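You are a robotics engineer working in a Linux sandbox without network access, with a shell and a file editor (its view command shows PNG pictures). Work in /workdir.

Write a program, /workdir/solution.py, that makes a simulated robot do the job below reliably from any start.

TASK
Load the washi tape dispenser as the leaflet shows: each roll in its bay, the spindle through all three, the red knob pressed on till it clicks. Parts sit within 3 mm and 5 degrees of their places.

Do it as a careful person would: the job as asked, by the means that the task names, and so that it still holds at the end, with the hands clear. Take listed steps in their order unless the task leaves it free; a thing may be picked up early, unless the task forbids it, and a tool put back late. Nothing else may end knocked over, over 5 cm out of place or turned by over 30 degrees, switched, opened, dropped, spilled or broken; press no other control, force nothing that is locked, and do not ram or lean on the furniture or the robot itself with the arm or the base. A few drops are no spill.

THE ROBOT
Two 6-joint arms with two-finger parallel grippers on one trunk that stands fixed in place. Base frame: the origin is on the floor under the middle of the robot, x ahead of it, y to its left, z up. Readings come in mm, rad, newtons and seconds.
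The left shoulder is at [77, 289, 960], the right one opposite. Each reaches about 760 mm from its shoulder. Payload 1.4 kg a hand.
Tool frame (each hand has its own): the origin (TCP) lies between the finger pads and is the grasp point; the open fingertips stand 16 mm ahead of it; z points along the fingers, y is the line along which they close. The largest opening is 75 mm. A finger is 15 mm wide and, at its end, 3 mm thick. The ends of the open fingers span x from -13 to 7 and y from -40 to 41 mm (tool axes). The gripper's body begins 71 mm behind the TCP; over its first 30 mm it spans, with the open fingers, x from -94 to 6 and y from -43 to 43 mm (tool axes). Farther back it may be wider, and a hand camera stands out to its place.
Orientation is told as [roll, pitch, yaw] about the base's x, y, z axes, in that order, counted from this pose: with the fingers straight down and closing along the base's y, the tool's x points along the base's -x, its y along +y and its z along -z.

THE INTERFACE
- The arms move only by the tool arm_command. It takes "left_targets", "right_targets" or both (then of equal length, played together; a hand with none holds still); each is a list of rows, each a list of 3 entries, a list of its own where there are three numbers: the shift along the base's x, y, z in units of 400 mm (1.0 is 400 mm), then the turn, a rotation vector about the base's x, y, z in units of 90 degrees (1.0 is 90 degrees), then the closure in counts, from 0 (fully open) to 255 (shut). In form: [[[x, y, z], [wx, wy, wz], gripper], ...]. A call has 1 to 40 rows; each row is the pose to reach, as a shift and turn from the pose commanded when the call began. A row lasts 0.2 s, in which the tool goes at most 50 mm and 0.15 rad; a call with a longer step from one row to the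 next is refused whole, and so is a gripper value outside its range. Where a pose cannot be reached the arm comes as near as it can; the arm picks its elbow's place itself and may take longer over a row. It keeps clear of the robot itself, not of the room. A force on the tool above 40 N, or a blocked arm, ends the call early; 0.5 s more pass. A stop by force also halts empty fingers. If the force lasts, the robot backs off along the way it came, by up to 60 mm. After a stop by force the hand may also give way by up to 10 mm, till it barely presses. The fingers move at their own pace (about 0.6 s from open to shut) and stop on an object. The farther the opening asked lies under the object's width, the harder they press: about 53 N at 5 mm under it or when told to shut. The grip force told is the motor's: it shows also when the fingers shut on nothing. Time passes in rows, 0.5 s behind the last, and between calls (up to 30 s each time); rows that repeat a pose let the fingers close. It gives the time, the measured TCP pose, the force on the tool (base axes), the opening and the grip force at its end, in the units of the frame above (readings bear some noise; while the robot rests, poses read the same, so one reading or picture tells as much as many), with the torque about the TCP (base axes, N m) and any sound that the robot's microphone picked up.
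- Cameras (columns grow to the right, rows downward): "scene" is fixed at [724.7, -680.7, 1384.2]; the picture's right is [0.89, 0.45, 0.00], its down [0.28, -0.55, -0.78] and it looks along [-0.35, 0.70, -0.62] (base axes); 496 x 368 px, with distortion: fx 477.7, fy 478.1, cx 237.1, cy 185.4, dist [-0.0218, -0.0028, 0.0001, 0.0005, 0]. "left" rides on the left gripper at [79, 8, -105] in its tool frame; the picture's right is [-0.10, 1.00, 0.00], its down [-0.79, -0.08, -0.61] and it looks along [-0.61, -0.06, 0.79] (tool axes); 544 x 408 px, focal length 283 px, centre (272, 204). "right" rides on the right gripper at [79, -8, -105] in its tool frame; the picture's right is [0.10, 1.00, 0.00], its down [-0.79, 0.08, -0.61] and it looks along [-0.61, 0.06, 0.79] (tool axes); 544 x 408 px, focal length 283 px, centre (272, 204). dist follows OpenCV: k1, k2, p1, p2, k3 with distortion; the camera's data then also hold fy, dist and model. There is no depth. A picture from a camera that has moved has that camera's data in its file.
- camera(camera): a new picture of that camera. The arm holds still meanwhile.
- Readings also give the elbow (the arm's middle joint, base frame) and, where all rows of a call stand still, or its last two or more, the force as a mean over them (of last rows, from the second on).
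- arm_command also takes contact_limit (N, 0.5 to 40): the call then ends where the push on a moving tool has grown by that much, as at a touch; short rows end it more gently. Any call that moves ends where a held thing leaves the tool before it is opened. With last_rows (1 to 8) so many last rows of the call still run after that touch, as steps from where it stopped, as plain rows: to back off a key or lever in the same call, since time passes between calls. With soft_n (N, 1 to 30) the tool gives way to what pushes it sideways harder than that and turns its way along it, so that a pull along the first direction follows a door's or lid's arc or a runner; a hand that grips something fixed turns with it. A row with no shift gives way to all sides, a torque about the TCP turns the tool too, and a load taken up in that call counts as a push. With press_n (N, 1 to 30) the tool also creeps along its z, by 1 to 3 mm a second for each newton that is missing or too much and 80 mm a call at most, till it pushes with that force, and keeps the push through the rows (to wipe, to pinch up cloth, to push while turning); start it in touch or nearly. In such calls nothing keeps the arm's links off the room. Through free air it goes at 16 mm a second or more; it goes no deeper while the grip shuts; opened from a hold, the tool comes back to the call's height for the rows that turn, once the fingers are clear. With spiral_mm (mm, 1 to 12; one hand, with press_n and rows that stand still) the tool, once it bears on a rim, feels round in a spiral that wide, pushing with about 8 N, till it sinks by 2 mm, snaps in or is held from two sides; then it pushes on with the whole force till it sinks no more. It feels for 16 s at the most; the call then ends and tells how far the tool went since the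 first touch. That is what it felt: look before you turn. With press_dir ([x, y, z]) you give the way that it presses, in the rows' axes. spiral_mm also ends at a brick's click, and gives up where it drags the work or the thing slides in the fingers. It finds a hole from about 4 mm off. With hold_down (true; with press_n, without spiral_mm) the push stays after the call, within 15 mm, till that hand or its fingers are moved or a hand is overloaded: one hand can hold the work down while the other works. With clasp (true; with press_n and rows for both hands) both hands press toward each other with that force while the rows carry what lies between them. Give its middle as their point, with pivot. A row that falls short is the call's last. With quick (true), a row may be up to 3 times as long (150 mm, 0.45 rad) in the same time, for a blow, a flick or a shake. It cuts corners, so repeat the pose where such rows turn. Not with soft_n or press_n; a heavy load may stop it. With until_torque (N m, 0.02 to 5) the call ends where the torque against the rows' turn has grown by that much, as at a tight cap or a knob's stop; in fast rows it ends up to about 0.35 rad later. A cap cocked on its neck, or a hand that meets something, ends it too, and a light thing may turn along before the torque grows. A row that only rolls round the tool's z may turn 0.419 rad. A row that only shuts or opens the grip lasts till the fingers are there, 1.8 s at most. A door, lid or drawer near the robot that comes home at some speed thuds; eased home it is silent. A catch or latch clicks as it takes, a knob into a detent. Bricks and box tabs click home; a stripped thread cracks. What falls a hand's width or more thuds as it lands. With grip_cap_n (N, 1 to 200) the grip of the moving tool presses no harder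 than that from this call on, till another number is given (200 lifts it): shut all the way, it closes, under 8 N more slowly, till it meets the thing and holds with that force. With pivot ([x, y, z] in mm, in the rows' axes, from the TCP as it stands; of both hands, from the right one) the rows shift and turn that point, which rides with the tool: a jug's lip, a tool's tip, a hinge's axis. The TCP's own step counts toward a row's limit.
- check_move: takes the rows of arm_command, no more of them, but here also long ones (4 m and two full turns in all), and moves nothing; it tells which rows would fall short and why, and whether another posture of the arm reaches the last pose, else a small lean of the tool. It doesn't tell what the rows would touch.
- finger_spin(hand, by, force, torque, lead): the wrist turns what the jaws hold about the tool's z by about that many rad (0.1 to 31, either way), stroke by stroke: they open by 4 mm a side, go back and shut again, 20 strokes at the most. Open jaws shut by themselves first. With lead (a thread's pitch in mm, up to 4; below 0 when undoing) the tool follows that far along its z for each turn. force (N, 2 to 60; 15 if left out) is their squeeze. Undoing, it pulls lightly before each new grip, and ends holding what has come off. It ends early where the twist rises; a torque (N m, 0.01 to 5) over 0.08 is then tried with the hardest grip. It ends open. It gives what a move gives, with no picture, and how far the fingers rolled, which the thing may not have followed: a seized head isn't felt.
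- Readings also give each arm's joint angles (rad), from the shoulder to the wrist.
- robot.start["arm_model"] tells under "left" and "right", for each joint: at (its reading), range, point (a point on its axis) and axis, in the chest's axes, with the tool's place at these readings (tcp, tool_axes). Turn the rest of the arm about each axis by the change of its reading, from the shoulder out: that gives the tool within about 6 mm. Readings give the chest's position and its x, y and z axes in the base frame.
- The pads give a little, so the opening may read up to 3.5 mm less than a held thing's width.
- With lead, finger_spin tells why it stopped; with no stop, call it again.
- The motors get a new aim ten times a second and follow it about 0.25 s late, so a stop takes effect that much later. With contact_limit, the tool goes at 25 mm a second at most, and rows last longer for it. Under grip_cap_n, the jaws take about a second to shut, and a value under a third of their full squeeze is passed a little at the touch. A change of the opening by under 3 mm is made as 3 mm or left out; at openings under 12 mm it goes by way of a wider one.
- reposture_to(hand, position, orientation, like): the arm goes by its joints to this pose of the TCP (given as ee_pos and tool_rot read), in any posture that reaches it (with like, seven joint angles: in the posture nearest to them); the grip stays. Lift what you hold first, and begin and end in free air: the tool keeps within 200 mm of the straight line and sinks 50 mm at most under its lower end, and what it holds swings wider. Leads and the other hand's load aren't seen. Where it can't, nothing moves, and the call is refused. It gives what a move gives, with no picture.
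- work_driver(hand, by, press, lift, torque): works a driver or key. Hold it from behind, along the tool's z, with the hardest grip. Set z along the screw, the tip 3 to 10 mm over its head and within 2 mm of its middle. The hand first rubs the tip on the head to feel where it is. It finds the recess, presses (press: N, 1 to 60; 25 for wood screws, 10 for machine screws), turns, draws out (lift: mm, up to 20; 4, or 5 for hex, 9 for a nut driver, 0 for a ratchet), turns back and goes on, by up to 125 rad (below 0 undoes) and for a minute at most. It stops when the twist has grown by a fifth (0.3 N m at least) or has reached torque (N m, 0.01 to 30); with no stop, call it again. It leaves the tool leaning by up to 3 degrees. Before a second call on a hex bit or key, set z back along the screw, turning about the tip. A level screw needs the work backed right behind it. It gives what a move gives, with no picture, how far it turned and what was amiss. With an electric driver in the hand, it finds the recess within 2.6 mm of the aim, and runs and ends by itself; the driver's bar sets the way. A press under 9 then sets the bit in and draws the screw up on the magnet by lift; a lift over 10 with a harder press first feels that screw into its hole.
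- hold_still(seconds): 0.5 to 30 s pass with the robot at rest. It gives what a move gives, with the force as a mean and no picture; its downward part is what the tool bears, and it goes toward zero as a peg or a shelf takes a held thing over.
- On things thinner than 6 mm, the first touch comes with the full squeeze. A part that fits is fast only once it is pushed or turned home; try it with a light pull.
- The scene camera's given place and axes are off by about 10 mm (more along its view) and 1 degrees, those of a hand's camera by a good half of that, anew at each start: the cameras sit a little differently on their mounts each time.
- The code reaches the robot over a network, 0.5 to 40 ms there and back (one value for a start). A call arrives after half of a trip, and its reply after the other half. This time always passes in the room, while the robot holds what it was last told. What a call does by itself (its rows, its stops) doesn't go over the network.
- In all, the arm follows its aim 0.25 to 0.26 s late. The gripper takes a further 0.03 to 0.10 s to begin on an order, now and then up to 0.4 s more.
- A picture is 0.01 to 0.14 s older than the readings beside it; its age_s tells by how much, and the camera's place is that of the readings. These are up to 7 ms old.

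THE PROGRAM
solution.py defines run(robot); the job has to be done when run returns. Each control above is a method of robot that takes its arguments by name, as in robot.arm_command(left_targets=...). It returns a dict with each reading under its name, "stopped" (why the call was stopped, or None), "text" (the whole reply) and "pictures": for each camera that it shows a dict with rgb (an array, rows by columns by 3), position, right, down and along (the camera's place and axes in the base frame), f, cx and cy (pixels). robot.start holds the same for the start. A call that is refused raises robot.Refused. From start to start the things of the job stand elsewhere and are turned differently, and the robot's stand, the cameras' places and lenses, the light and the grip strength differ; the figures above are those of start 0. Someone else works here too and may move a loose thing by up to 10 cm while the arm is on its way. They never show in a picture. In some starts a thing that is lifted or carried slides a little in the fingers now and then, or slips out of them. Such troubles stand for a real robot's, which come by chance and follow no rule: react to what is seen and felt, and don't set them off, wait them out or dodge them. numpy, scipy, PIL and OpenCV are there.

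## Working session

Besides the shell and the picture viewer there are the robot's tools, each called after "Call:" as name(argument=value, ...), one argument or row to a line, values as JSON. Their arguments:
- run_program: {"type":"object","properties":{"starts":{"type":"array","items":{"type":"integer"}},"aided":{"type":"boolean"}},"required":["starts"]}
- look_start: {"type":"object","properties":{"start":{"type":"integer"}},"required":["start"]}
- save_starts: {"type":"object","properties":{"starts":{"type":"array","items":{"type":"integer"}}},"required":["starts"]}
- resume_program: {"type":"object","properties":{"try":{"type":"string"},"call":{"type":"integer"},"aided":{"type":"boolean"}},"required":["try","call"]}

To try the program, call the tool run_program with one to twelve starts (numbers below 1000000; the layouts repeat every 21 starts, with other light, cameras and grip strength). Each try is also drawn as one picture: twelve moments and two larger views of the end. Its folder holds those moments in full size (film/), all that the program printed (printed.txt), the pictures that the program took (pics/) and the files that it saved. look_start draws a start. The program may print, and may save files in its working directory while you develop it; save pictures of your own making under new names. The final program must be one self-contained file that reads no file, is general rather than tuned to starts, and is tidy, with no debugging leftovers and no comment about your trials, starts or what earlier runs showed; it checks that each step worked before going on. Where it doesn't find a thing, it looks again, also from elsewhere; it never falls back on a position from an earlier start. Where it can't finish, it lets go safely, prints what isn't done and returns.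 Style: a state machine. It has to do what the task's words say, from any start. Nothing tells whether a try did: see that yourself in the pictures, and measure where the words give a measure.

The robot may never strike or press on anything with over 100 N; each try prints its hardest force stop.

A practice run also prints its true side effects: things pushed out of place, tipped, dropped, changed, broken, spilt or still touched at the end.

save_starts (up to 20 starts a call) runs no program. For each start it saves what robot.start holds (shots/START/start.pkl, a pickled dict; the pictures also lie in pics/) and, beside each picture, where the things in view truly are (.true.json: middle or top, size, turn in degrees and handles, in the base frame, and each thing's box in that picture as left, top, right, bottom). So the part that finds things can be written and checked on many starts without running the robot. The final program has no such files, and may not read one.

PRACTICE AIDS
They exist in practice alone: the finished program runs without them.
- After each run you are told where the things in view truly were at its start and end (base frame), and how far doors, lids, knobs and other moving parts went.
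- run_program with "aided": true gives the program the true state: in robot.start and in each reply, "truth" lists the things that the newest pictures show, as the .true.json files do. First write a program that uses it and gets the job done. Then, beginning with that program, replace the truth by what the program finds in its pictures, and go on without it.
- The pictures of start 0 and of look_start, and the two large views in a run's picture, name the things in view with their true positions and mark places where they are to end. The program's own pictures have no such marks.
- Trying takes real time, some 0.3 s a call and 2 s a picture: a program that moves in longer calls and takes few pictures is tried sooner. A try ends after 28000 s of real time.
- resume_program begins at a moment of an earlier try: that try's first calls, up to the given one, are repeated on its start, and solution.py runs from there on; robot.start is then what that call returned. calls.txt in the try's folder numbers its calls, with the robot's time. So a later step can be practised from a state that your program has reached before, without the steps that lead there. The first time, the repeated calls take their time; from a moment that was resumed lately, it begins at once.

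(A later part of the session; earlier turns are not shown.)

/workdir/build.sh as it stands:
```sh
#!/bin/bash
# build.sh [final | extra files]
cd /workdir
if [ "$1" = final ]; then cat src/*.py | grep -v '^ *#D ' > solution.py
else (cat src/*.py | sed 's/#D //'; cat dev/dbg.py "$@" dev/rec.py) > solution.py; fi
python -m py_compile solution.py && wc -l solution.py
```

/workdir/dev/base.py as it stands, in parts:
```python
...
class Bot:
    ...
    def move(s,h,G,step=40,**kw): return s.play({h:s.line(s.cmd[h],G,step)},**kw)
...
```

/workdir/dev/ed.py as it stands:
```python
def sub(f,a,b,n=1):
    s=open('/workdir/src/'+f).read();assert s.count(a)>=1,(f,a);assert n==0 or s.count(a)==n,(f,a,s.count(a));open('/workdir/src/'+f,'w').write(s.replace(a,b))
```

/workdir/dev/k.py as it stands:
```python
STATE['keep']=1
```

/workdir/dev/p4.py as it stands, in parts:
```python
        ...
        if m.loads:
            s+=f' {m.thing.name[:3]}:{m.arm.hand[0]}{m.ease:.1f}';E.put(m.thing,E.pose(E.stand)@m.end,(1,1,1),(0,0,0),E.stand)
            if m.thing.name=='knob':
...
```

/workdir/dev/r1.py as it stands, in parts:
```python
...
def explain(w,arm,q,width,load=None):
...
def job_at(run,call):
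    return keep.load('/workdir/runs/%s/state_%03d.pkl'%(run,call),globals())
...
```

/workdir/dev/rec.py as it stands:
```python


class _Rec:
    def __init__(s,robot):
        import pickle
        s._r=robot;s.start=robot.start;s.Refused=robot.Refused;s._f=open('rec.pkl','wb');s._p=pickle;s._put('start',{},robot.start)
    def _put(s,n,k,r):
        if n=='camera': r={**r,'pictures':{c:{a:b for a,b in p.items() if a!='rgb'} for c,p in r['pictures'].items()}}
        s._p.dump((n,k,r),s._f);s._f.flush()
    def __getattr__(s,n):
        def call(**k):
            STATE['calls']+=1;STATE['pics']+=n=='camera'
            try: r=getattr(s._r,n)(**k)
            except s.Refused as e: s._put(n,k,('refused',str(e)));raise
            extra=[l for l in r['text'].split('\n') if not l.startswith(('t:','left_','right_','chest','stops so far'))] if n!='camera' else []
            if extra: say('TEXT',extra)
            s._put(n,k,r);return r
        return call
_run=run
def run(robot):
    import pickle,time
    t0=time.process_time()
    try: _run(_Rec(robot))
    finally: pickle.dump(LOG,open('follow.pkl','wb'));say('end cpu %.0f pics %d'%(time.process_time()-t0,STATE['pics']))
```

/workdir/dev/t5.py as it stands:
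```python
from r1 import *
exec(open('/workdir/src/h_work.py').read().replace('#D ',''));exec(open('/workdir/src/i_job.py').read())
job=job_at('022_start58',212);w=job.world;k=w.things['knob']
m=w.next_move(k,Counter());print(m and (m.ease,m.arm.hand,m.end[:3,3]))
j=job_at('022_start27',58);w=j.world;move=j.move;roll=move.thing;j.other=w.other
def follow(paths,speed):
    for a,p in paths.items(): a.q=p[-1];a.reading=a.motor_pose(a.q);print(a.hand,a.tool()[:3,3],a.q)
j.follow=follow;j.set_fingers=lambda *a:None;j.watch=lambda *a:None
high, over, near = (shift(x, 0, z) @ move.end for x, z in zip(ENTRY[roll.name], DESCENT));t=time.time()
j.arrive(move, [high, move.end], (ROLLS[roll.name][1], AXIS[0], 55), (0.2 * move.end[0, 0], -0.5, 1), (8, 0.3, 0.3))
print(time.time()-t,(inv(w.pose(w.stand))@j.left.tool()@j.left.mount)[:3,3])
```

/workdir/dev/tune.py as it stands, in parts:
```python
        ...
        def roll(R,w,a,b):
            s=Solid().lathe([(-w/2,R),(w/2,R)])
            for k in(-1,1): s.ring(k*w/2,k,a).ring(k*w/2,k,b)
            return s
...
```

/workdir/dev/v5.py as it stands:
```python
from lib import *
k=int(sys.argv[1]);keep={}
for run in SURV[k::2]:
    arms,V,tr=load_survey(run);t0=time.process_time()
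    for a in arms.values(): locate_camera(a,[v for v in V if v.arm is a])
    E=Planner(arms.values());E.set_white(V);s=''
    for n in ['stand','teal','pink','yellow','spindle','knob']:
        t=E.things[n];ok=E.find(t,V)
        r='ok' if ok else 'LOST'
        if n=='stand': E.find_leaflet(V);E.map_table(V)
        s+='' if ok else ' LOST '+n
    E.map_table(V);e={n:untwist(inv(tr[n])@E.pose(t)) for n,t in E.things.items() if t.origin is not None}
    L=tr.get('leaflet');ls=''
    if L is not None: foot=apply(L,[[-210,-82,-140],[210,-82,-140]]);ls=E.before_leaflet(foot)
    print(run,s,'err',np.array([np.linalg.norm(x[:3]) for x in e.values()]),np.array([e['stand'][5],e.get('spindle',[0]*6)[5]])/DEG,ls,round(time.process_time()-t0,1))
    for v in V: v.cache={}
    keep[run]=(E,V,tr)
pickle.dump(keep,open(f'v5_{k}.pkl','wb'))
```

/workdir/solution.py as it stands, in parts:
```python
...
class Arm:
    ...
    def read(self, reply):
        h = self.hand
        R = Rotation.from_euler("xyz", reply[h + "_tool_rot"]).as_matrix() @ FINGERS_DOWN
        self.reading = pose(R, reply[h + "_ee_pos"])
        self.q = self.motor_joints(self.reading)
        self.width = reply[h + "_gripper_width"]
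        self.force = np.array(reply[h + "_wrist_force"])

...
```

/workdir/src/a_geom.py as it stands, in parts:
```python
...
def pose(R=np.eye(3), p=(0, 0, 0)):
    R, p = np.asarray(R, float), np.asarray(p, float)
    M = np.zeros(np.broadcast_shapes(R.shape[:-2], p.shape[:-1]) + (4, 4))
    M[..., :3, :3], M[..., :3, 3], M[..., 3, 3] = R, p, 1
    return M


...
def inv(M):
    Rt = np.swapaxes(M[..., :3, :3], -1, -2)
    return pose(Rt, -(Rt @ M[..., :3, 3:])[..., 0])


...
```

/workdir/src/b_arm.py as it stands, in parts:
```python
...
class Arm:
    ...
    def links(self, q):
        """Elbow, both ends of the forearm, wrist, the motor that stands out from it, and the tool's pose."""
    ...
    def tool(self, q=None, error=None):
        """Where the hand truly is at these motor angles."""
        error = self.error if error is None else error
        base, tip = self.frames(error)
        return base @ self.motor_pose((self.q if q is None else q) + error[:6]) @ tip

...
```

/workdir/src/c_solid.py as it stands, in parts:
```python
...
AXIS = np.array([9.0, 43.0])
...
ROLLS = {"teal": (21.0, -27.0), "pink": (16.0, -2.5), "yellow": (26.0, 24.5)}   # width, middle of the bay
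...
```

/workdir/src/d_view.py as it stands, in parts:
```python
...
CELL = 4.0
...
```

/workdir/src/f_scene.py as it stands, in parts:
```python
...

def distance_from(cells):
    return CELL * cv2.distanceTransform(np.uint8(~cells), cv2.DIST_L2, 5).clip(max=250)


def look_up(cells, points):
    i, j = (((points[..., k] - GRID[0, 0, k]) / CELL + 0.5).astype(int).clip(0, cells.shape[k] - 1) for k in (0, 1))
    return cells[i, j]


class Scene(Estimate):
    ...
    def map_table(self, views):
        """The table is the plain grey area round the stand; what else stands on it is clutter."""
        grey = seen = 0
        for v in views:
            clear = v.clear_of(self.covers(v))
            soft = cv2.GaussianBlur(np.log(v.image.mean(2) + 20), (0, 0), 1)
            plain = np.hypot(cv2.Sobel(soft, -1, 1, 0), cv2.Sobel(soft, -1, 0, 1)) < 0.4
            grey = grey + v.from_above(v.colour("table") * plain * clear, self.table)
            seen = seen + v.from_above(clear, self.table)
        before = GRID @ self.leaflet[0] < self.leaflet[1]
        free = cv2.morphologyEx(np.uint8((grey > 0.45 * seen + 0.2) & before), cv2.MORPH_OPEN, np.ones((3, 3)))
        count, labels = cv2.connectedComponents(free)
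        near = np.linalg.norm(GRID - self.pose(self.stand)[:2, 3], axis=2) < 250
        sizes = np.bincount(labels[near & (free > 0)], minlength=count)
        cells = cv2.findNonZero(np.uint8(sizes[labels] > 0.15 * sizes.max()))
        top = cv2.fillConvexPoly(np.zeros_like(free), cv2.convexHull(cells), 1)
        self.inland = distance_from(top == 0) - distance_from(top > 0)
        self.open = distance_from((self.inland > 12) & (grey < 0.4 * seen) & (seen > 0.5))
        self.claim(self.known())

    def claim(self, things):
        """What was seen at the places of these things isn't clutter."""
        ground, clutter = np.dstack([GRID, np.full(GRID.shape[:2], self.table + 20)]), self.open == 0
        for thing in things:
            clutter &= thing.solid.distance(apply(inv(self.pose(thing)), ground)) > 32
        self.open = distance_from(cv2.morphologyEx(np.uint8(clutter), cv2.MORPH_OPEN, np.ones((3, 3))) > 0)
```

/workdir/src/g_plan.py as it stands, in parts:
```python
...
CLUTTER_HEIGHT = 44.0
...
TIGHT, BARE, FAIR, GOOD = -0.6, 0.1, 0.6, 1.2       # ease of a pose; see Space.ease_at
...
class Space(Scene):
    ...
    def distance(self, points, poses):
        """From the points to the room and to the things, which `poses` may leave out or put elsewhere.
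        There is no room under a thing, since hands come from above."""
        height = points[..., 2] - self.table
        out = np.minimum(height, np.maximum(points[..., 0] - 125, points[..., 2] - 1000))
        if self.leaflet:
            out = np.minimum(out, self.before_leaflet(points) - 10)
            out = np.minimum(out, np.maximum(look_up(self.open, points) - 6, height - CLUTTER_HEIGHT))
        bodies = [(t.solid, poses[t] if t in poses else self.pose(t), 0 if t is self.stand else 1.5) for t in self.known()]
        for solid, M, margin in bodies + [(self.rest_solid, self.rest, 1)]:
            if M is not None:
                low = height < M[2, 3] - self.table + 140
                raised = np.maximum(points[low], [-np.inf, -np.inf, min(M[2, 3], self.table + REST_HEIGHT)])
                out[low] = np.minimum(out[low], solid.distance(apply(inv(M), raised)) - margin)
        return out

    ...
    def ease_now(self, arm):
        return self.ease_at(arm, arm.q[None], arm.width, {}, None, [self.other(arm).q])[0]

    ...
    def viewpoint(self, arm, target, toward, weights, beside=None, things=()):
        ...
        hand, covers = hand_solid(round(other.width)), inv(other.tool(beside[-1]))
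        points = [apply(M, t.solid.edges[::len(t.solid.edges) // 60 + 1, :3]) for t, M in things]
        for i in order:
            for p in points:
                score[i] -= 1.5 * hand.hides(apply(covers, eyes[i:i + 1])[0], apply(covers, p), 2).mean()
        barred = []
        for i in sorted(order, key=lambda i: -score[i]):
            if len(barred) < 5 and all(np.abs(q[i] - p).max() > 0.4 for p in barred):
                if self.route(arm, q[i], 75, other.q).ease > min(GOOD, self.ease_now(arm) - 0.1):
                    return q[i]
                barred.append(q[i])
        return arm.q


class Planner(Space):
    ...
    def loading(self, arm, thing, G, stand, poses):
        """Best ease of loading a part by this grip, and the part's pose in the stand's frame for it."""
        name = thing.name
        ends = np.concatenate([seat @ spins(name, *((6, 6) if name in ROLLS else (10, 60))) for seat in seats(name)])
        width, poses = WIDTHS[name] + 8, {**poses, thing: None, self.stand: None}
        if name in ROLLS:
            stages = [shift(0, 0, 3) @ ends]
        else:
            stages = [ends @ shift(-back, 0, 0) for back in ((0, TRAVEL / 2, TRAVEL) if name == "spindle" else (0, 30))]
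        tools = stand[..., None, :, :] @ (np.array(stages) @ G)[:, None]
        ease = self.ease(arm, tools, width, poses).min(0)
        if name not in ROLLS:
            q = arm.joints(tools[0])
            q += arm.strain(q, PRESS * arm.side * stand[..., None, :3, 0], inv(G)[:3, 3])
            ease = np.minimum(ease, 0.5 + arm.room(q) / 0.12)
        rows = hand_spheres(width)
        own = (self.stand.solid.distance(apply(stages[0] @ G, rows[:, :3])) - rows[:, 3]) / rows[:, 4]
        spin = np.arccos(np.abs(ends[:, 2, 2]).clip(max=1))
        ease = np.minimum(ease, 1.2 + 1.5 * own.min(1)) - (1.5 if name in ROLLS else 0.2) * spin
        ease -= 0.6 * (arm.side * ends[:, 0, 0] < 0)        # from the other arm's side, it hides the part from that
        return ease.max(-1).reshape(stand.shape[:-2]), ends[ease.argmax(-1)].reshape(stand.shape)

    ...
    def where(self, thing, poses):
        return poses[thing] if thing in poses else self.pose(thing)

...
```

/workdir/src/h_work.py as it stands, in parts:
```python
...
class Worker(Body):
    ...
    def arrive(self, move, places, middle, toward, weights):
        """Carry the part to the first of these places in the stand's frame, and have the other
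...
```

```bash
cd /workdir/dev && export OMP_NUM_THREADS=1 OPENBLAS_NUM_THREADS=1 && python - <<'E'
from ed import sub
sub('f_scene.py','''def distance_from(cells):
    return CELL * cv2.distanceTransform(np.uint8(~cells), cv2.DIST_L2, 5).clip(max=250)
''','''def distance_from(cells):
    """Negative inside."""
    outside, inside = (cv2.distanceTransform(np.uint8(c), cv2.DIST_L2, 5).clip(max=250) for c in (~cells, cells))
    return CELL * (outside - inside)
''')
sub('f_scene.py','self.inland = distance_from(top == 0) - distance_from(top > 0)','self.inland = distance_from(top == 0)')
sub('f_scene.py','self.open == 0','self.open < 0')
sub('g_plan.py','''            out = np.minimum(out, np.maximum(look_up(self.open, points) - 6, height - CLUTTER_HEIGHT))
''','''            clutter = np.maximum(look_up(self.open, points) - 6, height - CLUTTER_HEIGHT)
            out = np.minimum(out, np.maximum(clutter, 0.12 * clutter))      # its outline is only roughly known
''')
E
sed -i 's/^m=w.next_move/w.open=distance_from(w.open==0);m=w.next_move/' t5.py; grep -n "CELL" ../src/d_view.py | head -3; python t5.py
```

```text
15:CELL = 4.0
16:GRID = np.moveaxis(np.mgrid[140:860:CELL, -520:520:CELL], 0, -1)    # the ground within reach
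(np.float64(-0.16807828429829244), 'right', array([480. , -80. , 746.8]))
left [365.9 -51.5 891. ] [ 0.9  0.3  2.3 -0.5  1.8  1.1]
2.689920663833618 [-276.2 -199.4  150.2]
```

```bash
cd /workdir/dev && export OMP_NUM_THREADS=1 OPENBLAS_NUM_THREADS=1 && cat >> t5.py <<'E'
j=job_at('022_start27',58);w=j.world;move=j.move;j.other=w.other;j.follow=follow;j.set_fingers=lambda *a:None;j.watch=lambda *a:None
old=w.route
def route(arm,goal,width,beside):
    r=old(arm,goal,width,beside);print(arm.hand,'eye',(inv(w.pose(w.stand))@arm.tool(goal)@arm.mount)[:3,3],'tool',arm.tool(goal)[:3,3],'%.2f'%r.ease,len(r.path),explain(w,arm,goal,75));return r
w.route=route
j.arrive(move, [high, move.end], (ROLLS[roll.name][1], AXIS[0], 55), (0.2 * move.end[0, 0], -0.5, 1), (8, 0.3, 0.3))
print(move.end[0,0],j.right.links(j.right.q))
E
python t5.py
```

```text
(np.float64(-0.16807828429829244), 'right', array([480. , -80. , 746.8]))
left [365.9 -51.5 891. ] [ 0.9  0.3  2.3 -0.5  1.8  1.1]
2.625007390975952 [-276.2 -199.4  150.2]
left eye [ -74.6 -256.3   86.4] tool [ 395.4 -170.5  844.1] 0.17 4 room 1.6 | f2-trunk 2.6 at [ 194.  -36. 1073.]| arms end-elbow 2.4
left eye [-141.7 -235.    86.4] tool [ 395.2 -133.9  844.1] 0.85 3 room 3.7 | f2-trunk 2.9 at [ 196.   25. 1077.]| arms hand[-13. -38.   7.]-hand[  1. -66. -67.] 2.6
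left eye [-276.2 -199.4  150.2] tool [365.9 -51.5 891. ] 1.72 2 room 5.9 | f1-trunk 3.2 at [ 205.  120. 1079.]| arms hand[-89. -66. -67.]-f1 2.7
left eye [-276.2 -199.4  150.2] tool [365.9 -51.5 891. ] 1.72 2 room 5.9 | f1-trunk 3.2 at [ 205.  120. 1079.]| arms hand[-89. -66. -67.]-f1 2.7
left [365.9 -51.5 891. ] [ 0.9  0.3  2.3 -0.5  1.8  1.1]
1.0 (array([ 262.9, -171.5, 1105.9]), array([ 284.9, -157.6, 1160. ]), array([ 471.5,  -39.6, 1053.8]), array([469.1, -41.2, 979.9]), array([518.1, -10.2, 977.6]), array([[  -0.3,    0.8,    0.4,  527.6],
       [   0.4,    0.5,   -0.7, -144.1],
       [  -0.8,   -0. ,   -0.5,  855. ],
       [   0. ,    0. ,    0. ,    1. ]]))
```

```bash
cd /workdir/dev && export OMP_NUM_THREADS=1 OPENBLAS_NUM_THREADS=1 && sed -i "s/{m.arm.hand\[0\]}{m.ease:.1f}';E.put/{m.arm.hand[0]}{m.ease:.1f}'+'*'*int(m.arm.side*m.end[0,0]<0);E.put/" p4.py && python - <<'E'
from ed import sub
sub('g_plan.py','''.ease > min(GOOD, self.ease_now(arm) - 0.1):''','''.ease > min(FAIR + 0.2, self.ease_now(arm) - 0.1):''')
sub('g_plan.py','''        ease -= 0.6 * (arm.side * ends[:, 0, 0] < 0)        # from the other arm's side, it hides the part from that''',
'''        crossing = arm.side * ends[:, 0, 0] < 0     # from the other arm's side, it hides the part from that
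        ease = np.where(crossing, np.minimum(ease, 0.3 * ease), ease)''')
E
(python v5.py 0 > /tmp/v50.txt 2>&1 &); python v5.py 1 > /tmp/v51.txt 2>&1; sleep 20; grep -c LOST /tmp/v5?.txt; (python p4.py 'range(0,21,2)' > /tmp/p0.txt 2>&1 &); python p4.py 'range(1,21,2)' > /tmp/p1.txt 2>&1; sleep 25; cat /tmp/p0.txt /tmp/p1.txt | sed 's/ room.* / /'
```

```text
/tmp/v50.txt:0
/tmp/v51.txt:0
0: (543,-86,-52) tea:l0.9 pin:l0.8 yel:l1.5 spi:r1.7 [knob l1.7 (420,-100,0)] kno:l2.1 back 1.9 14s
2: (509,125,-50) tea:l2.1 pin:l1.5 yel:l1.5 spi:r1.8 [knob r1.0 (500,20,0)] kno:l2.1 back 1.9 9s
4: (558,-26,-58) [stand r1.7 (520,-20,-40)] tea:l2.2 pin:l1.5 yel:l1.5 spi:r1.6 kno:l2.1 back 1.8 9s
6: (573,-170,-19) [stand r1.7 (540,-160,-59)] tea:l0.7 pin:l0.9 yel:l1.4 spi:r1.9 kno:l2.2 back 2.0 8s
8: (508,47,-55) [stand l1.7 (460,60,-59)] tea:r0.9 pin:r1.1 yel:r2.0 spi:r2.1 kno:l2.2 back 2.1 9s
10: (580,-94,-2) [stand r1.4 (600,-20,-80)] tea:l2.2 pin:l0.9 yel:l0.8 spi:r1.8 kno:l2.2 back 2.0 6s
12: (551,-63,-41) [stand r1.7 (540,-60,-50)] tea:l1.0 pin:l1.5 yel:l1.4 spi:r1.8 [knob r1.7 (460,-100,0)] kno:l2.0 back 1.9 17s
14: (540,64,-170) [yellow r1.7 (460,140,0)] [stand l1.7 (540,60,-70)] tea:l1.3 pin:l1.5 yel:l1.5 spi:r1.4 kno:l2.1 back 2.0 12s
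16: (507,16,-53) [stand l1.7 (500,0,-40)] tea:l2.1 pin:l1.5 yel:l1.5 spi:r1.8 [knob r1.7 (480,-80,0)] kno:l2.1 back 1.9 18s
18: (552,-11,-44) [stand r1.7 (480,80,-50)] tea:l2.2 pin:l1.5 yel:l1.5 spi:r1.9 kno:l2.2 back 1.9 9s
20: (552,0,-42) [stand r1.7 (540,0,-50)] tea:l0.8 pin:l1.5 yel:l1.5 spi:r1.7 [knob r1.7 (480,-100,0)] kno:l2.0 back 1.9 17s
1: (507,-32,-38) [stand r1.7 (500,-60,-40)] tea:l2.2 pin:l1.5 yel:l1.5 spi:r1.8 [knob r1.7 (420,-100,0)] kno:l2.2 back 1.9 21s
3: (590,20,-61) [stand l1.7 (560,40,-59)] tea:l1.1 pin:l1.5 yel:l1.5 spi:r1.6 kno:l2.1 back 1.9 9s
5: (562,-11,139) [stand r1.7 (520,-20,-149)] [stand l1.7 (520,-20,-59)] tea:l1.0 pin:l1.5 yel:l1.5 spi:r2.0 kno:l2.0 back 2.0 18s
7: (596,91,145) [teal l1.7 (400,200,0)] [stand r1.7 (560,120,165)] [stand l1.7 (540,180,-50)] tea:l2.1 pin:l0.7 yel:l1.5 spi:r1.4 kno:l2.1 back 1.7 19s
9: (544,-22,-91) tea:r2.1 pin:l1.5 yel:r1.9 spi:r0.8 kno:l1.7 back 1.9 8s
11: (579,-43,-34) [yellow l1.7 (380,-40,0)] [stand r1.7 (520,-20,-40)] tea:l2.2 pin:l1.5 yel:l1.5 spi:r1.6 kno:l2.2 back 1.8 19s
13: (547,71,40) [stand l1.7 (480,80,-40)] tea:l0.7 pin:l1.5 yel:l1.5 spi:r1.7 kno:l2.2 back 1.9 8s
15: (540,62,134) [stand l1.2 (480,100,0)] [stand r1.7 (480,100,-50)] tea:l0.7 pin:l1.5 yel:l1.5 spi:r1.9 kno:l2.2 back 1.9 16s
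17: (564,-46,-87) [stand r1.7 (560,-40,-90)] tea:r0.7 pin:l1.5 yel:r2.1 spi:r2.2 kno:l2.0 back 2.0 8s
19: (572,45,-49) [stand l1.7 (540,20,-50)] tea:l1.0 pin:l1.5 yel:l1.5 spi:r1.7 kno:l1.8 back 1.8 8s
```

```bash
cd /workdir && ./build.sh dev/k.py && python -c "import ast;ast.parse(open('solution.py').read())"
```

```text
2232 solution.py
```

Call:
run_program(
  starts=[59,60,61,62,48,58,53,42],
)

```text
start 59: the program ran to its end; ended at 419 s after 257 calls; force stops 0; side effects: none; picture: runs/023_start59/film.png
truly, at the start (base frame, mm): dispenser stand middle [567.0, -43.0, 772.0], turned -87.0 degrees; teal washi roll middle [566.0, -228.0, 750.0], turned 133.0 degrees; pink washi roll middle [566.0, 125.0, 748.0], turned 86.0 degrees; yellow washi roll middle [460.0, 42.0, 753.0], turned -44.0 degrees; spindle middle [451.0, -77.0, 764.0], turned -76.0 degrees; red end knob middle [469.0, 116.0, 749.0], turned -176.0 degrees; spindle rest middle [453.0, -83.0, 752.0], turned -76.0 degrees; red-wheeled roller middle [490.0, -401.0, 767.0], turned 60.0 degrees; roller rest middle [522.0, -390.0, 754.0], turned -90.0 degrees; plain fluted roller middle [554.0, -390.0, 767.0], turned 42.0 degrees; dispenser leaflet middle [737.0, -85.0, 880.0], turned -90.0 degrees
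truly, at the end (base frame, mm): dispenser stand middle [563.0, -35.0, 772.0], turned -89.0 degrees; teal washi roll middle [572.0, -8.0, 783.0], turned -179.0 degrees; pink washi roll middle [572.0, -32.0, 783.0], turned 1.0 degrees; yellow washi roll middle [573.0, -59.0, 783.0], turned -179.0 degrees; spindle middle [572.0, -37.0, 783.0], turned -179.0 degrees; red end knob middle [571.0, 26.0, 783.0], turned -179.0 degrees; red-wheeled roller middle [490.0, -401.0, 767.0], turned 60.0 degrees; roller rest middle [522.0, -390.0, 754.0], turned -90.0 degrees; plain fluted roller middle [554.0, -390.0, 767.0], turned 42.0 degrees; spindle rest middle [452.0, -83.0, 752.0], turned -77.0 degrees; bearing block middle [467.0, -560.0, 752.0], turned -90.0 degrees

start 60: the program ran to its end; ended at 424 s after 265 calls; force stops 0; side effects: none; picture: runs/023_start60/film.png
truly, at the start (base frame, mm): dispenser stand middle [554.0, -10.0, 772.0], turned -44.0 degrees; teal washi roll middle [384.0, 41.0, 750.0], turned -157.0 degrees; pink washi roll middle [403.0, 155.0, 748.0], turned -46.0 degrees; yellow washi roll middle [431.0, -56.0, 753.0], turned 168.0 degrees; spindle middle [535.0, -142.0, 764.0], turned -66.0 degrees; red end knob middle [356.0, 112.0, 749.0], turned -22.0 degrees; spindle rest middle [538.0, -148.0, 752.0], turned -66.0 degrees; dispenser leaflet middle [652.0, 129.0, 880.0], turned -45.0 degrees
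truly, at the end (base frame, mm): dispenser stand middle [561.0, 4.0, 772.0], turned -50.0 degrees; teal washi roll middle [550.0, 30.0, 783.0], turned -140.0 degrees; pink washi roll middle [567.0, 11.0, 783.0], turned 40.0 degrees; yellow washi roll middle [583.0, -9.0, 783.0], turned -140.0 degrees; spindle middle [570.0, 7.0, 783.0], turned -140.0 degrees; red end knob middle [529.0, 56.0, 783.0], turned 40.0 degrees; spindle rest middle [538.0, -148.0, 752.0], turned -65.0 degrees; dispenser leaflet middle [652.0, 129.0, 880.0], turned -45.0 degrees

start 61: the program ran to its end; ended at 423 s after 268 calls; force stops 0; side effects: none; picture: runs/023_start61/film.png
truly, at the start (base frame, mm): dispenser stand middle [572.0, 46.0, 772.0], turned -49.0 degrees; teal washi roll middle [414.0, 177.0, 750.0], turned 179.0 degrees; pink washi roll middle [337.0, 96.0, 748.0], turned -144.0 degrees; yellow washi roll middle [419.0, 47.0, 753.0], turned 70.0 degrees; spindle middle [490.0, -83.0, 764.0], turned -41.0 degrees; red end knob middle [497.0, 149.0, 749.0], turned 178.0 degrees; spindle rest middle [494.0, -87.0, 752.0], turned -41.0 degrees; dispenser leaflet middle [677.0, 159.0, 880.0], turned -46.0 degrees
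truly, at the end (base frame, mm): dispenser stand middle [542.0, 19.0, 772.0], turned -50.0 degrees; teal washi roll middle [532.0, 46.0, 783.0], turned -140.0 degrees; pink washi roll middle [548.0, 27.0, 783.0], turned -140.0 degrees; yellow washi roll middle [564.0, 7.0, 783.0], turned -140.0 degrees; spindle middle [551.0, 23.0, 783.0], turned -140.0 degrees; red end knob middle [511.0, 72.0, 783.0], turned -140.0 degrees; spindle rest middle [494.0, -87.0, 752.0], turned -41.0 degrees; dispenser leaflet middle [677.0, 159.0, 880.0], turned -46.0 degrees

start 62: the program ran to its end; ended at 641 s after 383 calls; force stops 0; side effects: none; picture: runs/023_start62/film.png
truly, at the start (base frame, mm): dispenser stand middle [553.0, 0.0, 772.0], turned -43.0 degrees; teal washi roll middle [435.0, 80.0, 750.0], turned -53.0 degrees; pink washi roll middle [366.0, 159.0, 748.0], turned 11.0 degrees; yellow washi roll middle [404.0, -17.0, 753.0], turned -66.0 degrees; spindle middle [517.0, -154.0, 764.0], turned -36.0 degrees; red end knob middle [579.0, -121.0, 749.0], turned 0.0 degrees; dispenser leaflet middle [689.0, 95.0, 880.0], turned -44.0 degrees; spindle rest middle [522.0, -158.0, 752.0], turned -36.0 degrees
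truly, at the end (base frame, mm): dispenser stand middle [541.0, -19.0, 772.0], turned -50.0 degrees; teal washi roll middle [531.0, 7.0, 783.0], turned 40.0 degrees; pink washi roll middle [546.0, -12.0, 783.0], turned 40.0 degrees; yellow washi roll middle [563.0, -31.0, 783.0], turned 40.0 degrees; spindle middle [549.0, -15.0, 783.0], turned -140.0 degrees; red end knob middle [508.0, 33.0, 783.0], turned -140.0 degrees; spindle rest middle [522.0, -158.0, 752.0], turned -36.0 degrees
seat_roll: something is in the way
set_down: something is in the way
set_down: something is in the way
set_down: something is in the way
set_down: something is in the way
set_down: something is in the way
set_down: something is in the way

start 48: the program ran to its end; ended at 464 s after 283 calls; force stops 0; side effects: none; picture: runs/023_start48/film.png
truly, at the start (base frame, mm): dispenser stand middle [571.0, -173.0, 772.0], turned -19.0 degrees; teal washi roll middle [490.0, -43.0, 750.0], turned -15.0 degrees; pink washi roll middle [408.0, 6.0, 748.0], turned -126.0 degrees; yellow washi roll middle [388.0, -149.0, 753.0], turned 53.0 degrees; spindle middle [528.0, -306.0, 764.0], turned -40.0 degrees; red end knob middle [314.0, -76.0, 749.0], turned -144.0 degrees; spindle rest middle [533.0, -310.0, 752.0], turned -40.0 degrees; dispenser leaflet middle [652.0, -12.0, 880.0], turned -45.0 degrees; red-wheeled roller middle [700.0, -432.0, 767.0], turned 105.0 degrees; roller rest middle [716.0, -402.0, 754.0], turned -45.0 degrees
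truly, at the end (base frame, mm): dispenser stand middle [539.0, -161.0, 772.0], turned -60.0 degrees; teal washi roll middle [534.0, -134.0, 783.0], turned 30.0 degrees; pink washi roll middle [546.0, -155.0, 783.0], turned 30.0 degrees; yellow washi roll middle [559.0, -177.0, 783.0], turned -150.0 degrees; spindle middle [548.0, -159.0, 783.0], turned -150.0 degrees; red end knob middle [517.0, -104.0, 783.0], turned 30.0 degrees; spindle rest middle [532.0, -310.0, 752.0], turned -41.0 degrees

start 58: the program ran to its end; ended at 464 s after 286 calls; force stops 0; side effects: none; picture: runs/023_start58/film.png
truly, at the start (base frame, mm): dispenser stand middle [508.0, 17.0, 772.0], turned -53.0 degrees; teal washi roll middle [445.0, 131.0, 750.0], turned -125.0 degrees; pink washi roll middle [386.0, 177.0, 748.0], turned -131.0 degrees; yellow washi roll middle [280.0, 9.0, 753.0], turned 57.0 degrees; spindle middle [574.0, -175.0, 764.0], turned -47.0 degrees; red end knob middle [629.0, -130.0, 749.0], turned 56.0 degrees; dispenser leaflet middle [625.0, 140.0, 880.0], turned -47.0 degrees
truly, at the end (base frame, mm): dispenser stand middle [498.0, 5.0, 772.0], turned -39.0 degrees; teal washi roll middle [483.0, 28.0, 783.0], turned 51.0 degrees; pink washi roll middle [502.0, 13.0, 783.0], turned -129.0 degrees; yellow washi roll middle [522.0, -3.0, 783.0], turned -129.0 degrees; spindle middle [506.0, 11.0, 783.0], turned -129.0 degrees; red end knob middle [456.0, 50.0, 783.0], turned -129.0 degrees; spindle rest middle [578.0, -180.0, 752.0], turned -47.0 degrees; dispenser leaflet middle [625.0, 140.0, 880.0], turned -47.0 degrees
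fetch: the yellow isn't where it was expected

start 53: the program ran to its end; ended at 550 s after 339 calls; force stops 0; side effects: none; picture: runs/023_start53/film.png
truly, at the start (base frame, mm): dispenser stand middle [579.0, -40.0, 772.0], turned -34.0 degrees; teal washi roll middle [360.0, 65.0, 750.0], turned 101.0 degrees; pink washi roll middle [454.0, 144.0, 748.0], turned 141.0 degrees; yellow washi roll middle [485.0, 73.0, 753.0], turned 117.0 degrees; spindle middle [477.0, -96.0, 764.0], turned -32.0 degrees; red end knob middle [326.0, 126.0, 749.0], turned -33.0 degrees; spindle rest middle [482.0, -99.0, 752.0], turned -32.0 degrees; dispenser leaflet middle [637.0, 147.0, 880.0], turned -45.0 degrees
truly, at the end (base frame, mm): dispenser stand middle [518.0, -15.0, 772.0], turned -40.0 degrees; teal washi roll middle [503.0, 10.0, 783.0], turned -130.0 degrees; pink washi roll middle [523.0, -7.0, 783.0], turned -130.0 degrees; yellow washi roll middle [542.0, -23.0, 783.0], turned 50.0 degrees; spindle middle [526.0, -10.0, 783.0], turned -130.0 degrees; red end knob middle [477.0, 31.0, 783.0], turned 50.0 degrees; spindle rest middle [482.0, -99.0, 752.0], turned -31.0 degrees; dispenser leaflet middle [637.0, 147.0, 880.0], turned -45.0 degrees

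start 42: the program ran to its end; ended at 421 s after 264 calls; force stops 0; side effects: none; picture: runs/023_start42/film.png
truly, at the start (base frame, mm): dispenser stand middle [545.0, -85.0, 772.0], turned -52.0 degrees; teal washi roll middle [451.0, 3.0, 750.0], turned -26.0 degrees; pink washi roll middle [401.0, 122.0, 748.0], turned 96.0 degrees; yellow washi roll middle [342.0, -7.0, 753.0], turned 59.0 degrees; spindle middle [544.0, -234.0, 764.0], turned -43.0 degrees; red end knob middle [421.0, -163.0, 749.0], turned 37.0 degrees; spindle rest middle [549.0, -238.0, 752.0], turned -43.0 degrees; dispenser leaflet middle [652.0, 58.0, 880.0], turned -45.0 degrees; red-wheeled roller middle [700.0, -361.0, 767.0], turned 105.0 degrees
truly, at the end (base frame, mm): dispenser stand middle [544.0, -84.0, 772.0], turned -51.0 degrees; teal washi roll middle [534.0, -58.0, 783.0], turned 39.0 degrees; pink washi roll middle [550.0, -77.0, 783.0], turned -141.0 degrees; yellow washi roll middle [566.0, -97.0, 783.0], turned 39.0 degrees; spindle middle [552.0, -81.0, 783.0], turned -142.0 degrees; red end knob middle [513.0, -31.0, 783.0], turned 38.0 degrees; spindle rest middle [548.0, -239.0, 752.0], turned -43.0 degrees
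```

```bash
cd /workdir && ls runs/023_start62 | head -30; dev/sum.sh 023 | cut -c1-330
```

```text
calls.txt
film
film.png
follow.pkl
log.txt
looks.pkl
pics
printed.txt
rec.pkl
solution.py
state_000.pkl
state_009.pkl
state_027.pkl
state_032.pkl
state_033.pkl
state_037.pkl
state_042.pkl
state_043.pkl
state_047.pkl
state_052.pkl
state_053.pkl
state_057.pkl
state_062.pkl
state_063.pkl
state_067.pkl
state_072.pkl
state_073.pkl
state_077.pkl
state_082.pkl
state_083.pkl
--- 023_start42
<1 "left joints allow a turn about the tool's z> <4 "left joints allow a turn about the tool's z> <7 "left joints allow a turn about the tool's z>
9 teal left 0.9 load <10 "left joints allow a turn about the tool's z> <11 "left joints allow a turn about the tool's z> <14 "left joints allow a turn about the tool's z> <16 "left joints allow a turn about the tool's z> <18 "left joints allow a turn about the tool's z> <19 "left joints allow a turn about the tool's z> <21 "left
44 pink left 0.8 load <45 "left joints allow a turn about the tool's z> <46 "left joints allow a turn about the tool's z> <49 "left joints allow a turn about the tool's z> <50 "left joints allow a turn about the tool's z> <52 "left joints allow a turn about the tool's z> <54 "left joints allow a turn about the tool's z> <55 "lef
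94 yellow left 1.6 load <95 "left joints allow a turn about the tool's z> <96 "left joints allow a turn about the tool's z> <99 "left joints allow a turn about the tool's z> <101 "left joints allow a turn about the tool's z> <102 "left joints allow a turn about the tool's z> <103 "left joints allow a turn about the tool's z> <10
136 spindle right 1.7 load <137 "left joints allow a turn about the tool's z> <138 "left joints allow a turn about the tool's z> (140l pin0.34) (140l yel0.29) <141 "left joints allow a turn about the tool's z> <143 "left joints allow a turn about the tool's z> <144 "left joints allow a turn about the tool's z> <146 "left joints 
193 knob left 1.7 [420. -60.] <194 "left joints allow a turn about the tool's z> <195 "left joints allow a turn about the tool's z> <196 "left joints allow a turn about the tool's z> <199 "left joints allow a turn about the tool's z> <201 "left joints allow a turn about the tool's z> <202 "left joints allow a turn about the tool
215 knob left 1.8 load <216 "left joints allow a turn about the tool's z> <219 "left joints allow a turn about the tool's z> <221 "left joints allow a turn about the tool's z> <223 "left joints allow a turn about the tool's z> <224 "left joints allow a turn about the tool's z> <226 "left joints allow a turn about the tool's z> <
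 <257 "left joints allow a turn about the tool's z> <258 "left joints allow a turn about the tool's z> <259 "left joints allow a turn about the tool's z> <261 "left joints allow a turn about the tool's z> <262 "left joints allow a turn about the tool's z> <264 "left joints allow a turn about the tool's z> tea[0. -0. -0.1] 0.4 pi
--- 023_start48
<1 "left joints allow a turn about the tool's z> <4 "left joints allow a turn about the tool's z> <7 "left joints allow a turn about the tool's z>
9 stand right 1.7 [540. -160.] <10 "left joints allow a turn about the tool's z> <11 "left joints allow a turn about the tool's z> <14 "left joints allow a turn about the tool's z> <15 "left joints allow a turn about the tool's z> <17 "left joints allow a turn about the tool's z> <19 "left joints allow a turn about the tool's z>
35 stand right 1.7 [540. -160.] <36 "left joints allow a turn about the tool's z> <37 "left joints allow a turn about the tool's z> <40 "left joints allow a turn about the tool's z> <41 "left joints allow a turn about the tool's z> <43 "left joints allow a turn about the tool's z> <45 "left joints allow a turn about the tool's z
63 teal left 0.7 load <64 "left joints allow a turn about the tool's z> <65 "left joints allow a turn about the tool's z> <68 "left joints allow a turn about the tool's z> <70 "left joints allow a turn about the tool's z> <71 "left joints allow a turn about the tool's z> <72 "left joints allow a turn about the tool's z> <74 "lef
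104 pink left 0.8 load <105 "left joints allow a turn about the tool's z> <106 "left joints allow a turn about the tool's z> <109 "left joints allow a turn about the tool's z> <111 "left joints allow a turn about the tool's z> <113 "left joints allow a turn about the tool's z> <114 "left joints allow a turn about the tool's z> <
143 yellow left 1.2 load <144 "left joints allow a turn about the tool's z> <145 "left joints allow a turn about the tool's z> <148 "left joints allow a turn about the tool's z> <149 "left joints allow a turn about the tool's z> <151 "left joints allow a turn about the tool's z> <153 "left joints allow a turn about the tool's z>
179 spindle right 1.9 load <180 "left joints allow a turn about the tool's z> <181 "left joints allow a turn about the tool's z> <184 "left joints allow a turn about the tool's z> <186 "left joints allow a turn about the tool's z> <188 "left joints allow a turn about the tool's z> <189 "left joints allow a turn about the tool's 
223 knob left 1.4 load <224 "left joints allow a turn about the tool's z> <225 "left joints allow a turn about the tool's z> <226 "left joints allow a turn about the tool's z> <229 "left joints allow a turn about the tool's z> <231 "left joints allow a turn about the tool's z> <233 "left joints allow a turn about the tool's z> <
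 <276 "left joints allow a turn about the tool's z> <277 "left joints allow a turn about the tool's z> <278 "left joints allow a turn about the tool's z> <280 "left joints allow a turn about the tool's z> <281 "left joints allow a turn about the tool's z> <283 "left joints allow a turn about the tool's z> tea[0.8 -0.2 -0.3] 0.6 
--- 023_start53
<1 "left joints allow a turn about the tool's z> <4 "left joints allow a turn about the tool's z> <7 "left joints allow a turn about the tool's z>
9 yellow left 1.7 [380. -40.] <10 "left joints allow a turn about the tool's z> <11 "left joints allow a turn about the tool's z> <14 "left joints allow a turn about the tool's z> <15 "left joints allow a turn about the tool's z> <16 "left joints allow a turn about the tool's z> <17 "left joints allow a turn about the tool's z> 
37 stand right 1.7 [520. -20.] <38 "left joints allow a turn about the tool's z> <39 "left joints allow a turn about the tool's z> <42 "left joints allow a turn about the tool's z> <44 "left joints allow a turn about the tool's z> <46 "left joints allow a turn about the tool's z> <47 "left joints allow a turn about the tool's z>
61 teal left 1.8 load <62 "left joints allow a turn about the tool's z> <63 "left joints allow a turn about the tool's z> <66 "left joints allow a turn about the tool's z> <67 "left joints allow a turn about the tool's z> <69 "left joints allow a turn about the tool's z> <70 "left joints allow a turn about the tool's z> <72 "lef
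96 pink left 1.4 load <97 "left joints allow a turn about the tool's z> <98 "left joints allow a turn about the tool's z> <101 "left joints allow a turn about the tool's z> <103 "left joints allow a turn about the tool's z> <104 "left joints allow a turn about the tool's z> <105 "left joints allow a turn about the tool's z> <106
140 yellow left 1.4 [400. -20.] <141 "left joints allow a turn about the tool's z> <142 "left joints allow a turn about the tool's z>~ <145 "left joints allow a turn about the tool's z> <146 "left joints allow a turn about the tool's z> <148 "left joints allow a turn about the tool's z> <149 "left joints allow a turn about the t
170 yellow left 1.4 load <171 "left joints allow a turn about the tool's z> (173r tea0.31) <174 "left joints allow a turn about the tool's z> <176 "left joints allow a turn about the tool's z> <177 "left joints allow a turn about the tool's z> <178 "left joints allow a turn about the tool's z> <179 "left joints allow a turn abou
218 spindle right 1.5 load <219 "left joints allow a turn about the tool's z> <220 "left joints allow a turn about the tool's z>~ <223 "left joints allow a turn about the tool's z> <224 "left joints allow a turn about the tool's z> <226 "left joints allow a turn about the tool's z> <228 "left joints allow a turn about the tool's
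269 knob left 1.4 load go269:0.4 <270 "left joints allow a turn about the tool's z> <271 "left joints allow a turn about the tool's z> <272 "left joints allow a turn about the tool's z> <275 "left joints allow a turn about the tool's z> <276 "left joints allow a turn about the tool's z> <278 "left joints allow a turn about the t
 <332 "left joints allow a turn about the tool's z> <333 "left joints allow a turn about the tool's z> <334 "left joints allow a turn about the tool's z> <336 "left joints allow a turn about the tool's z> <337 "left joints allow a turn about the tool's z> <339 "left joints allow a turn about the tool's z> tea[-0.5 0.1 -0.3] 0.7 
--- 023_start58
<1 "left joints allow a turn about the tool's z> <4 "left joints allow a turn about the tool's z> <7 "left joints allow a turn about the tool's z>
9 stand left 1.7 [500. 0.] <10 "left joints allow a turn about the tool's z> <11 "left joints allow a turn about the tool's z> <14 "left joints allow a turn about the tool's z> <16 "left joints allow a turn about the tool's z> <18 "left joints allow a turn about the tool's z> <19 "left joints allow a turn about the tool's z> <20
34 teal left 2.0 load <35 "left joints allow a turn about the tool's z> <38 "left joints allow a turn about the tool's z> <39 "left joints allow a turn about the tool's z> <41 "left joints allow a turn about the tool's z> <43 "left joints allow a turn about the tool's z> <44 "left joints allow a turn about the tool's z> <46 "lef
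66 pink left 1.4 load <67 "left joints allow a turn about the tool's z> <68 "left joints allow a turn about the tool's z> <71 "left joints allow a turn about the tool's z> <73 "left joints allow a turn about the tool's z> <74 "left joints allow a turn about the tool's z> <76 "left joints allow a turn about the tool's z> <77 "lef
107 yellow left 1.6 load <108 "left joints allow a turn about the tool's z> <109 "left joints allow a turn about the tool's z> (111l yel-0.21) (111r yel-0.18) !!111 the yellow isn't where it was expected!! <112 "left joints allow a turn about the tool's z> <115 "left joints allow a turn about the tool's z> <117 "left joints allo
118 yellow left 1.5 load <119 "left joints allow a turn about the tool's z> <120 "left joints allow a turn about the tool's z> <123 "left joints allow a turn about the tool's z> <125 "left joints allow a turn about the tool's z> <127 "left joints allow a turn about the tool's z> <128 "left joints allow a turn about the tool's z>
151 spindle right 1.6 load <152 "left joints allow a turn about the tool's z> <153 "left joints allow a turn about the tool's z> <156 "left joints allow a turn about the tool's z> <158 "left joints allow a turn about the tool's z> <160 "left joints allow a turn about the tool's z> <161 "left joints allow a turn about the tool's 
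206 knob right 1.7 [480. -80.] <207 "left joints allow a turn about the tool's z> <208 "left joints allow a turn about the tool's z> <211 "left joints allow a turn about the tool's z> <213 "left joints allow a turn about the tool's z> <214 "left joints allow a turn about the tool's z> <216 "left joints allow a turn about the too
230 knob left 2.0 load <231 "left joints allow a turn about the tool's z> <232 "left joints allow a turn about the tool's z> <235 "left joints allow a turn about the tool's z> <237 "left joints allow a turn about the tool's z> <239 "left joints allow a turn about the tool's z> <240 "left joints allow a turn about the tool's z> <
 <279 "left joints allow a turn about the tool's z> <280 "left joints allow a turn about the tool's z> <281 "left joints allow a turn about the tool's z> <283 "left joints allow a turn about the tool's z> <284 "left joints allow a turn about the tool's z> <286 "left joints allow a turn about the tool's z> tea[0.8 0.2 -0.4] 0.9 p
--- 023_start59
<1 "left joints allow a turn about the tool's z> <4 "left joints allow a turn about the tool's z> <7 "left joints allow a turn about the tool's z>
9 stand right 1.7 [560. -40.] <10 "left joints allow a turn about the tool's z> <11 "left joints allow a turn about the tool's z> <14 "left joints allow a turn about the tool's z> <16 "left joints allow a turn about the tool's z> <17 "left joints allow a turn about the tool's z> <19 "left joints allow a turn about the tool's z> 
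39 teal right 0.6 load <40 "left joints allow a turn about the tool's z> <43 "left joints allow a turn about the tool's z> <44 "left joints allow a turn about the tool's z> <46 "left joints allow a turn about the tool's z> <47 "left joints allow a turn about the tool's z> <49 "left joints allow a turn about the tool's z> <50 "le
75 pink left 1.4 load <76 "left joints allow a turn about the tool's z> <77 "left joints allow a turn about the tool's z> <80 "left joints allow a turn about the tool's z> <82 "left joints allow a turn about the tool's z> <83 "left joints allow a turn about the tool's z> <84 "left joints allow a turn about the tool's z> <85 "lef
121 yellow right 2.2 load <122 "left joints allow a turn about the tool's z> <123 "left joints allow a turn about the tool's z> <126 "left joints allow a turn about the tool's z> <128 "left joints allow a turn about the tool's z> <130 "left joints allow a turn about the tool's z> <131 "left joints allow a turn about the tool's z
157 spindle right 2.2 load <158 "left joints allow a turn about the tool's z> <159 "left joints allow a turn about the tool's z> <162 "left joints allow a turn about the tool's z> <164 "left joints allow a turn about the tool's z> <166 "left joints allow a turn about the tool's z> <167 "left joints allow a turn about the tool's 
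198 knob left 2.0 load <199 "left joints allow a turn about the tool's z> <200 "left joints allow a turn about the tool's z> <201 "left joints allow a turn about the tool's z> <204 "left joints allow a turn about the tool's z> <205 "left joints allow a turn about the tool's z> <207 "left joints allow a turn about the tool's z> <
 <250 "left joints allow a turn about the tool's z> <251 "left joints allow a turn about the tool's z> <252 "left joints allow a turn about the tool's z> <254 "left joints allow a turn about the tool's z> <255 "left joints allow a turn about the tool's z> <257 "left joints allow a turn about the tool's z> tea[0.4 0.4 -0.4] 0.8 p
--- 023_start60
<1 "left joints allow a turn about the tool's z> <4 "left joints allow a turn about the tool's z> <7 "left joints allow a turn about the tool's z>
9 stand right 1.7 [560. 0.] <10 "left joints allow a turn about the tool's z> <11 "left joints allow a turn about the tool's z> <14 "left joints allow a turn about the tool's z> <15 "left joints allow a turn about the tool's z> <16 "left joints allow a turn about the tool's z> <18 "left joints allow a turn about the tool's z> <1
42 teal left 1.6 load <43 "left joints allow a turn about the tool's z> <44 "left joints allow a turn about the tool's z> <47 "left joints allow a turn about the tool's z> <49 "left joints allow a turn about the tool's z> <51 "left joints allow a turn about the tool's z> <52 "left joints allow a turn about the tool's z> <54 "lef
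74 pink left 1.5 load <75 "left joints allow a turn about the tool's z> <76 "left joints allow a turn about the tool's z> <79 "left joints allow a turn about the tool's z> <81 "left joints allow a turn about the tool's z> <83 "left joints allow a turn about the tool's z> <84 "left joints allow a turn about the tool's z> <86 "lef
109 yellow left 1.4 load <110 "left joints allow a turn about the tool's z> <111 "left joints allow a turn about the tool's z> (113r pin0.22) <114 "left joints allow a turn about the tool's z> <115 "left joints allow a turn about the tool's z> <116 "left joints allow a turn about the tool's z> <118 "left joints allow a turn abou
149 spindle right 1.3 load <150 "left joints allow a turn about the tool's z> <151 "left joints allow a turn about the tool's z> <154 "left joints allow a turn about the tool's z> <155 "left joints allow a turn about the tool's z> <156 "left joints allow a turn about the tool's z> <157 "left joints allow a turn about the tool's 
207 knob left 2.3 load go207:0.3 <208 "left joints allow a turn about the tool's z> <209 "left joints allow a turn about the tool's z> <210 "left joints allow a turn about the tool's z> <213 "left joints allow a turn about the tool's z> <214 "left joints allow a turn about the tool's z> <215 "left joints allow a turn about the t
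 <258 "left joints allow a turn about the tool's z> <259 "left joints allow a turn about the tool's z> <260 "left joints allow a turn about the tool's z> <262 "left joints allow a turn about the tool's z> <263 "left joints allow a turn about the tool's z> <265 "left joints allow a turn about the tool's z> tea[-0.5 0.1 -0.3] 0.2 
--- 023_start61
<1 "left joints allow a turn about the tool's z> <4 "left joints allow a turn about the tool's z> <7 "left joints allow a turn about the tool's z>
9 stand left 1.7 [540. 20.] <10 "left joints allow a turn about the tool's z> <11 "left joints allow a turn about the tool's z> <14 "left joints allow a turn about the tool's z> <15 "left joints allow a turn about the tool's z> <17 "left joints allow a turn about the tool's z> <18 "left joints allow a turn about the tool's z> <1
42 teal left 1.1 load <43 "left joints allow a turn about the tool's z> <46 "left joints allow a turn about the tool's z> <47 "left joints allow a turn about the tool's z> <49 "left joints allow a turn about the tool's z> <50 "left joints allow a turn about the tool's z> <52 "left joints allow a turn about the tool's z> <53 "lef
80 pink left 1.1 load <81 "left joints allow a turn about the tool's z> <82 "left joints allow a turn about the tool's z> <85 "left joints allow a turn about the tool's z> <87 "left joints allow a turn about the tool's z> <89 "left joints allow a turn about the tool's z> <90 "left joints allow a turn about the tool's z> <92 "lef
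116 yellow left 1.6 load <117 "left joints allow a turn about the tool's z> <118 "left joints allow a turn about the tool's z> <121 "left joints allow a turn about the tool's z> <123 "left joints allow a turn about the tool's z> <125 "left joints allow a turn about the tool's z> <126 "left joints allow a turn about the tool's z>
157 spindle right 1.7 load <158 "left joints allow a turn about the tool's z> <159 "left joints allow a turn about the tool's z> (161l yel0.27) <162 "left joints allow a turn about the tool's z> <163 "left joints allow a turn about the tool's z> <165 "left joints allow a turn about the tool's z> <167 "left joints allow a turn ab
206 knob left 1.8 load go206:-0.3 <207 "left joints allow a turn about the tool's z> <208 "left joints allow a turn about the tool's z> <209 "left joints allow a turn about the tool's z> <212 "left joints allow a turn about the tool's z> <213 "left joints allow a turn about the tool's z> <215 "left joints allow a turn about the 
 <261 "left joints allow a turn about the tool's z> <262 "left joints allow a turn about the tool's z> <263 "left joints allow a turn about the tool's z> <265 "left joints allow a turn about the tool's z> <266 "left joints allow a turn about the tool's z> <268 "left joints allow a turn about the tool's z> tea[-0.5 0.1 -0.] 0.2 p
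--- 023_start62
<1 "left joints allow a turn about the tool's z> <4 "left joints allow a turn about the tool's z> <7 "left joints allow a turn about the tool's z>
9 teal left 0.8 load <10 "left joints allow a turn about the tool's z> <11 "left joints allow a turn about the tool's z> <14 "left joints allow a turn about the tool's z> <16 "left joints allow a turn about the tool's z> <17 "left joints allow a turn about the tool's z> <18 "left joints allow a turn about the tool's z> <19 "left
109 stand right 1.7 [540. -20.] <110 "left joints allow a turn about the tool's z> <111 "left joints allow a turn about the tool's z> <114 "left joints allow a turn about the tool's z> <116 "left joints allow a turn about the tool's z> <118 "left joints allow a turn about the tool's z> <119 "left joints allow a turn about the to
133 teal left 1.9 load <134 "left joints allow a turn about the tool's z> <135 "left joints allow a turn about the tool's z> <138 "left joints allow a turn about the tool's z> <139 "left joints allow a turn about the tool's z> <141 "left joints allow a turn about the tool's z> <142 "left joints allow a turn about the tool's z> <
174 pink left 1.4 load <175 "left joints allow a turn about the tool's z> <176 "left joints allow a turn about the tool's z> <179 "left joints allow a turn about the tool's z> <180 "left joints allow a turn about the tool's z> <181 "left joints allow a turn about the tool's z> <182 "left joints allow a turn about the tool's z> <
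213 yellow left 1.4 load <214 "left joints allow a turn about the tool's z> <215 "left joints allow a turn about the tool's z> <218 "left joints allow a turn about the tool's z> <220 "left joints allow a turn about the tool's z> <221 "left joints allow a turn about the tool's z> <223 "left joints allow a turn about the tool's z>
252 spindle right 1.6 load <253 "left joints allow a turn about the tool's z> <254 "left joints allow a turn about the tool's z>~ <257 "left joints allow a turn about the tool's z> <259 "left joints allow a turn about the tool's z> <261 "left joints allow a turn about the tool's z> <262 "left joints allow a turn about the tool's
298 knob right 1.7 [480. -80.] <299 "left joints allow a turn about the tool's z> <300 "left joints allow a turn about the tool's z> <303 "left joints allow a turn about the tool's z> <304 "left joints allow a turn about the tool's z> <306 "left joints allow a turn about the tool's z> <308 "left joints allow a turn about the too
321 knob left 1.9 load <322 "left joints allow a turn about the tool's z> <323 "left joints allow a turn about the tool's z> <326 "left joints allow a turn about the tool's z> <328 "left joints allow a turn about the tool's z> <329 "left joints allow a turn about the tool's z> <330 "left joints allow a turn about the tool's z> <
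 <376 "left joints allow a turn about the tool's z> <377 "left joints allow a turn about the tool's z> <378 "left joints allow a turn about the tool's z> <380 "left joints allow a turn about the tool's z> <381 "left joints allow a turn about the tool's z> <383 "left joints allow a turn about the tool's z> tea[0.4 0. 0.1] 0.2 pin
```

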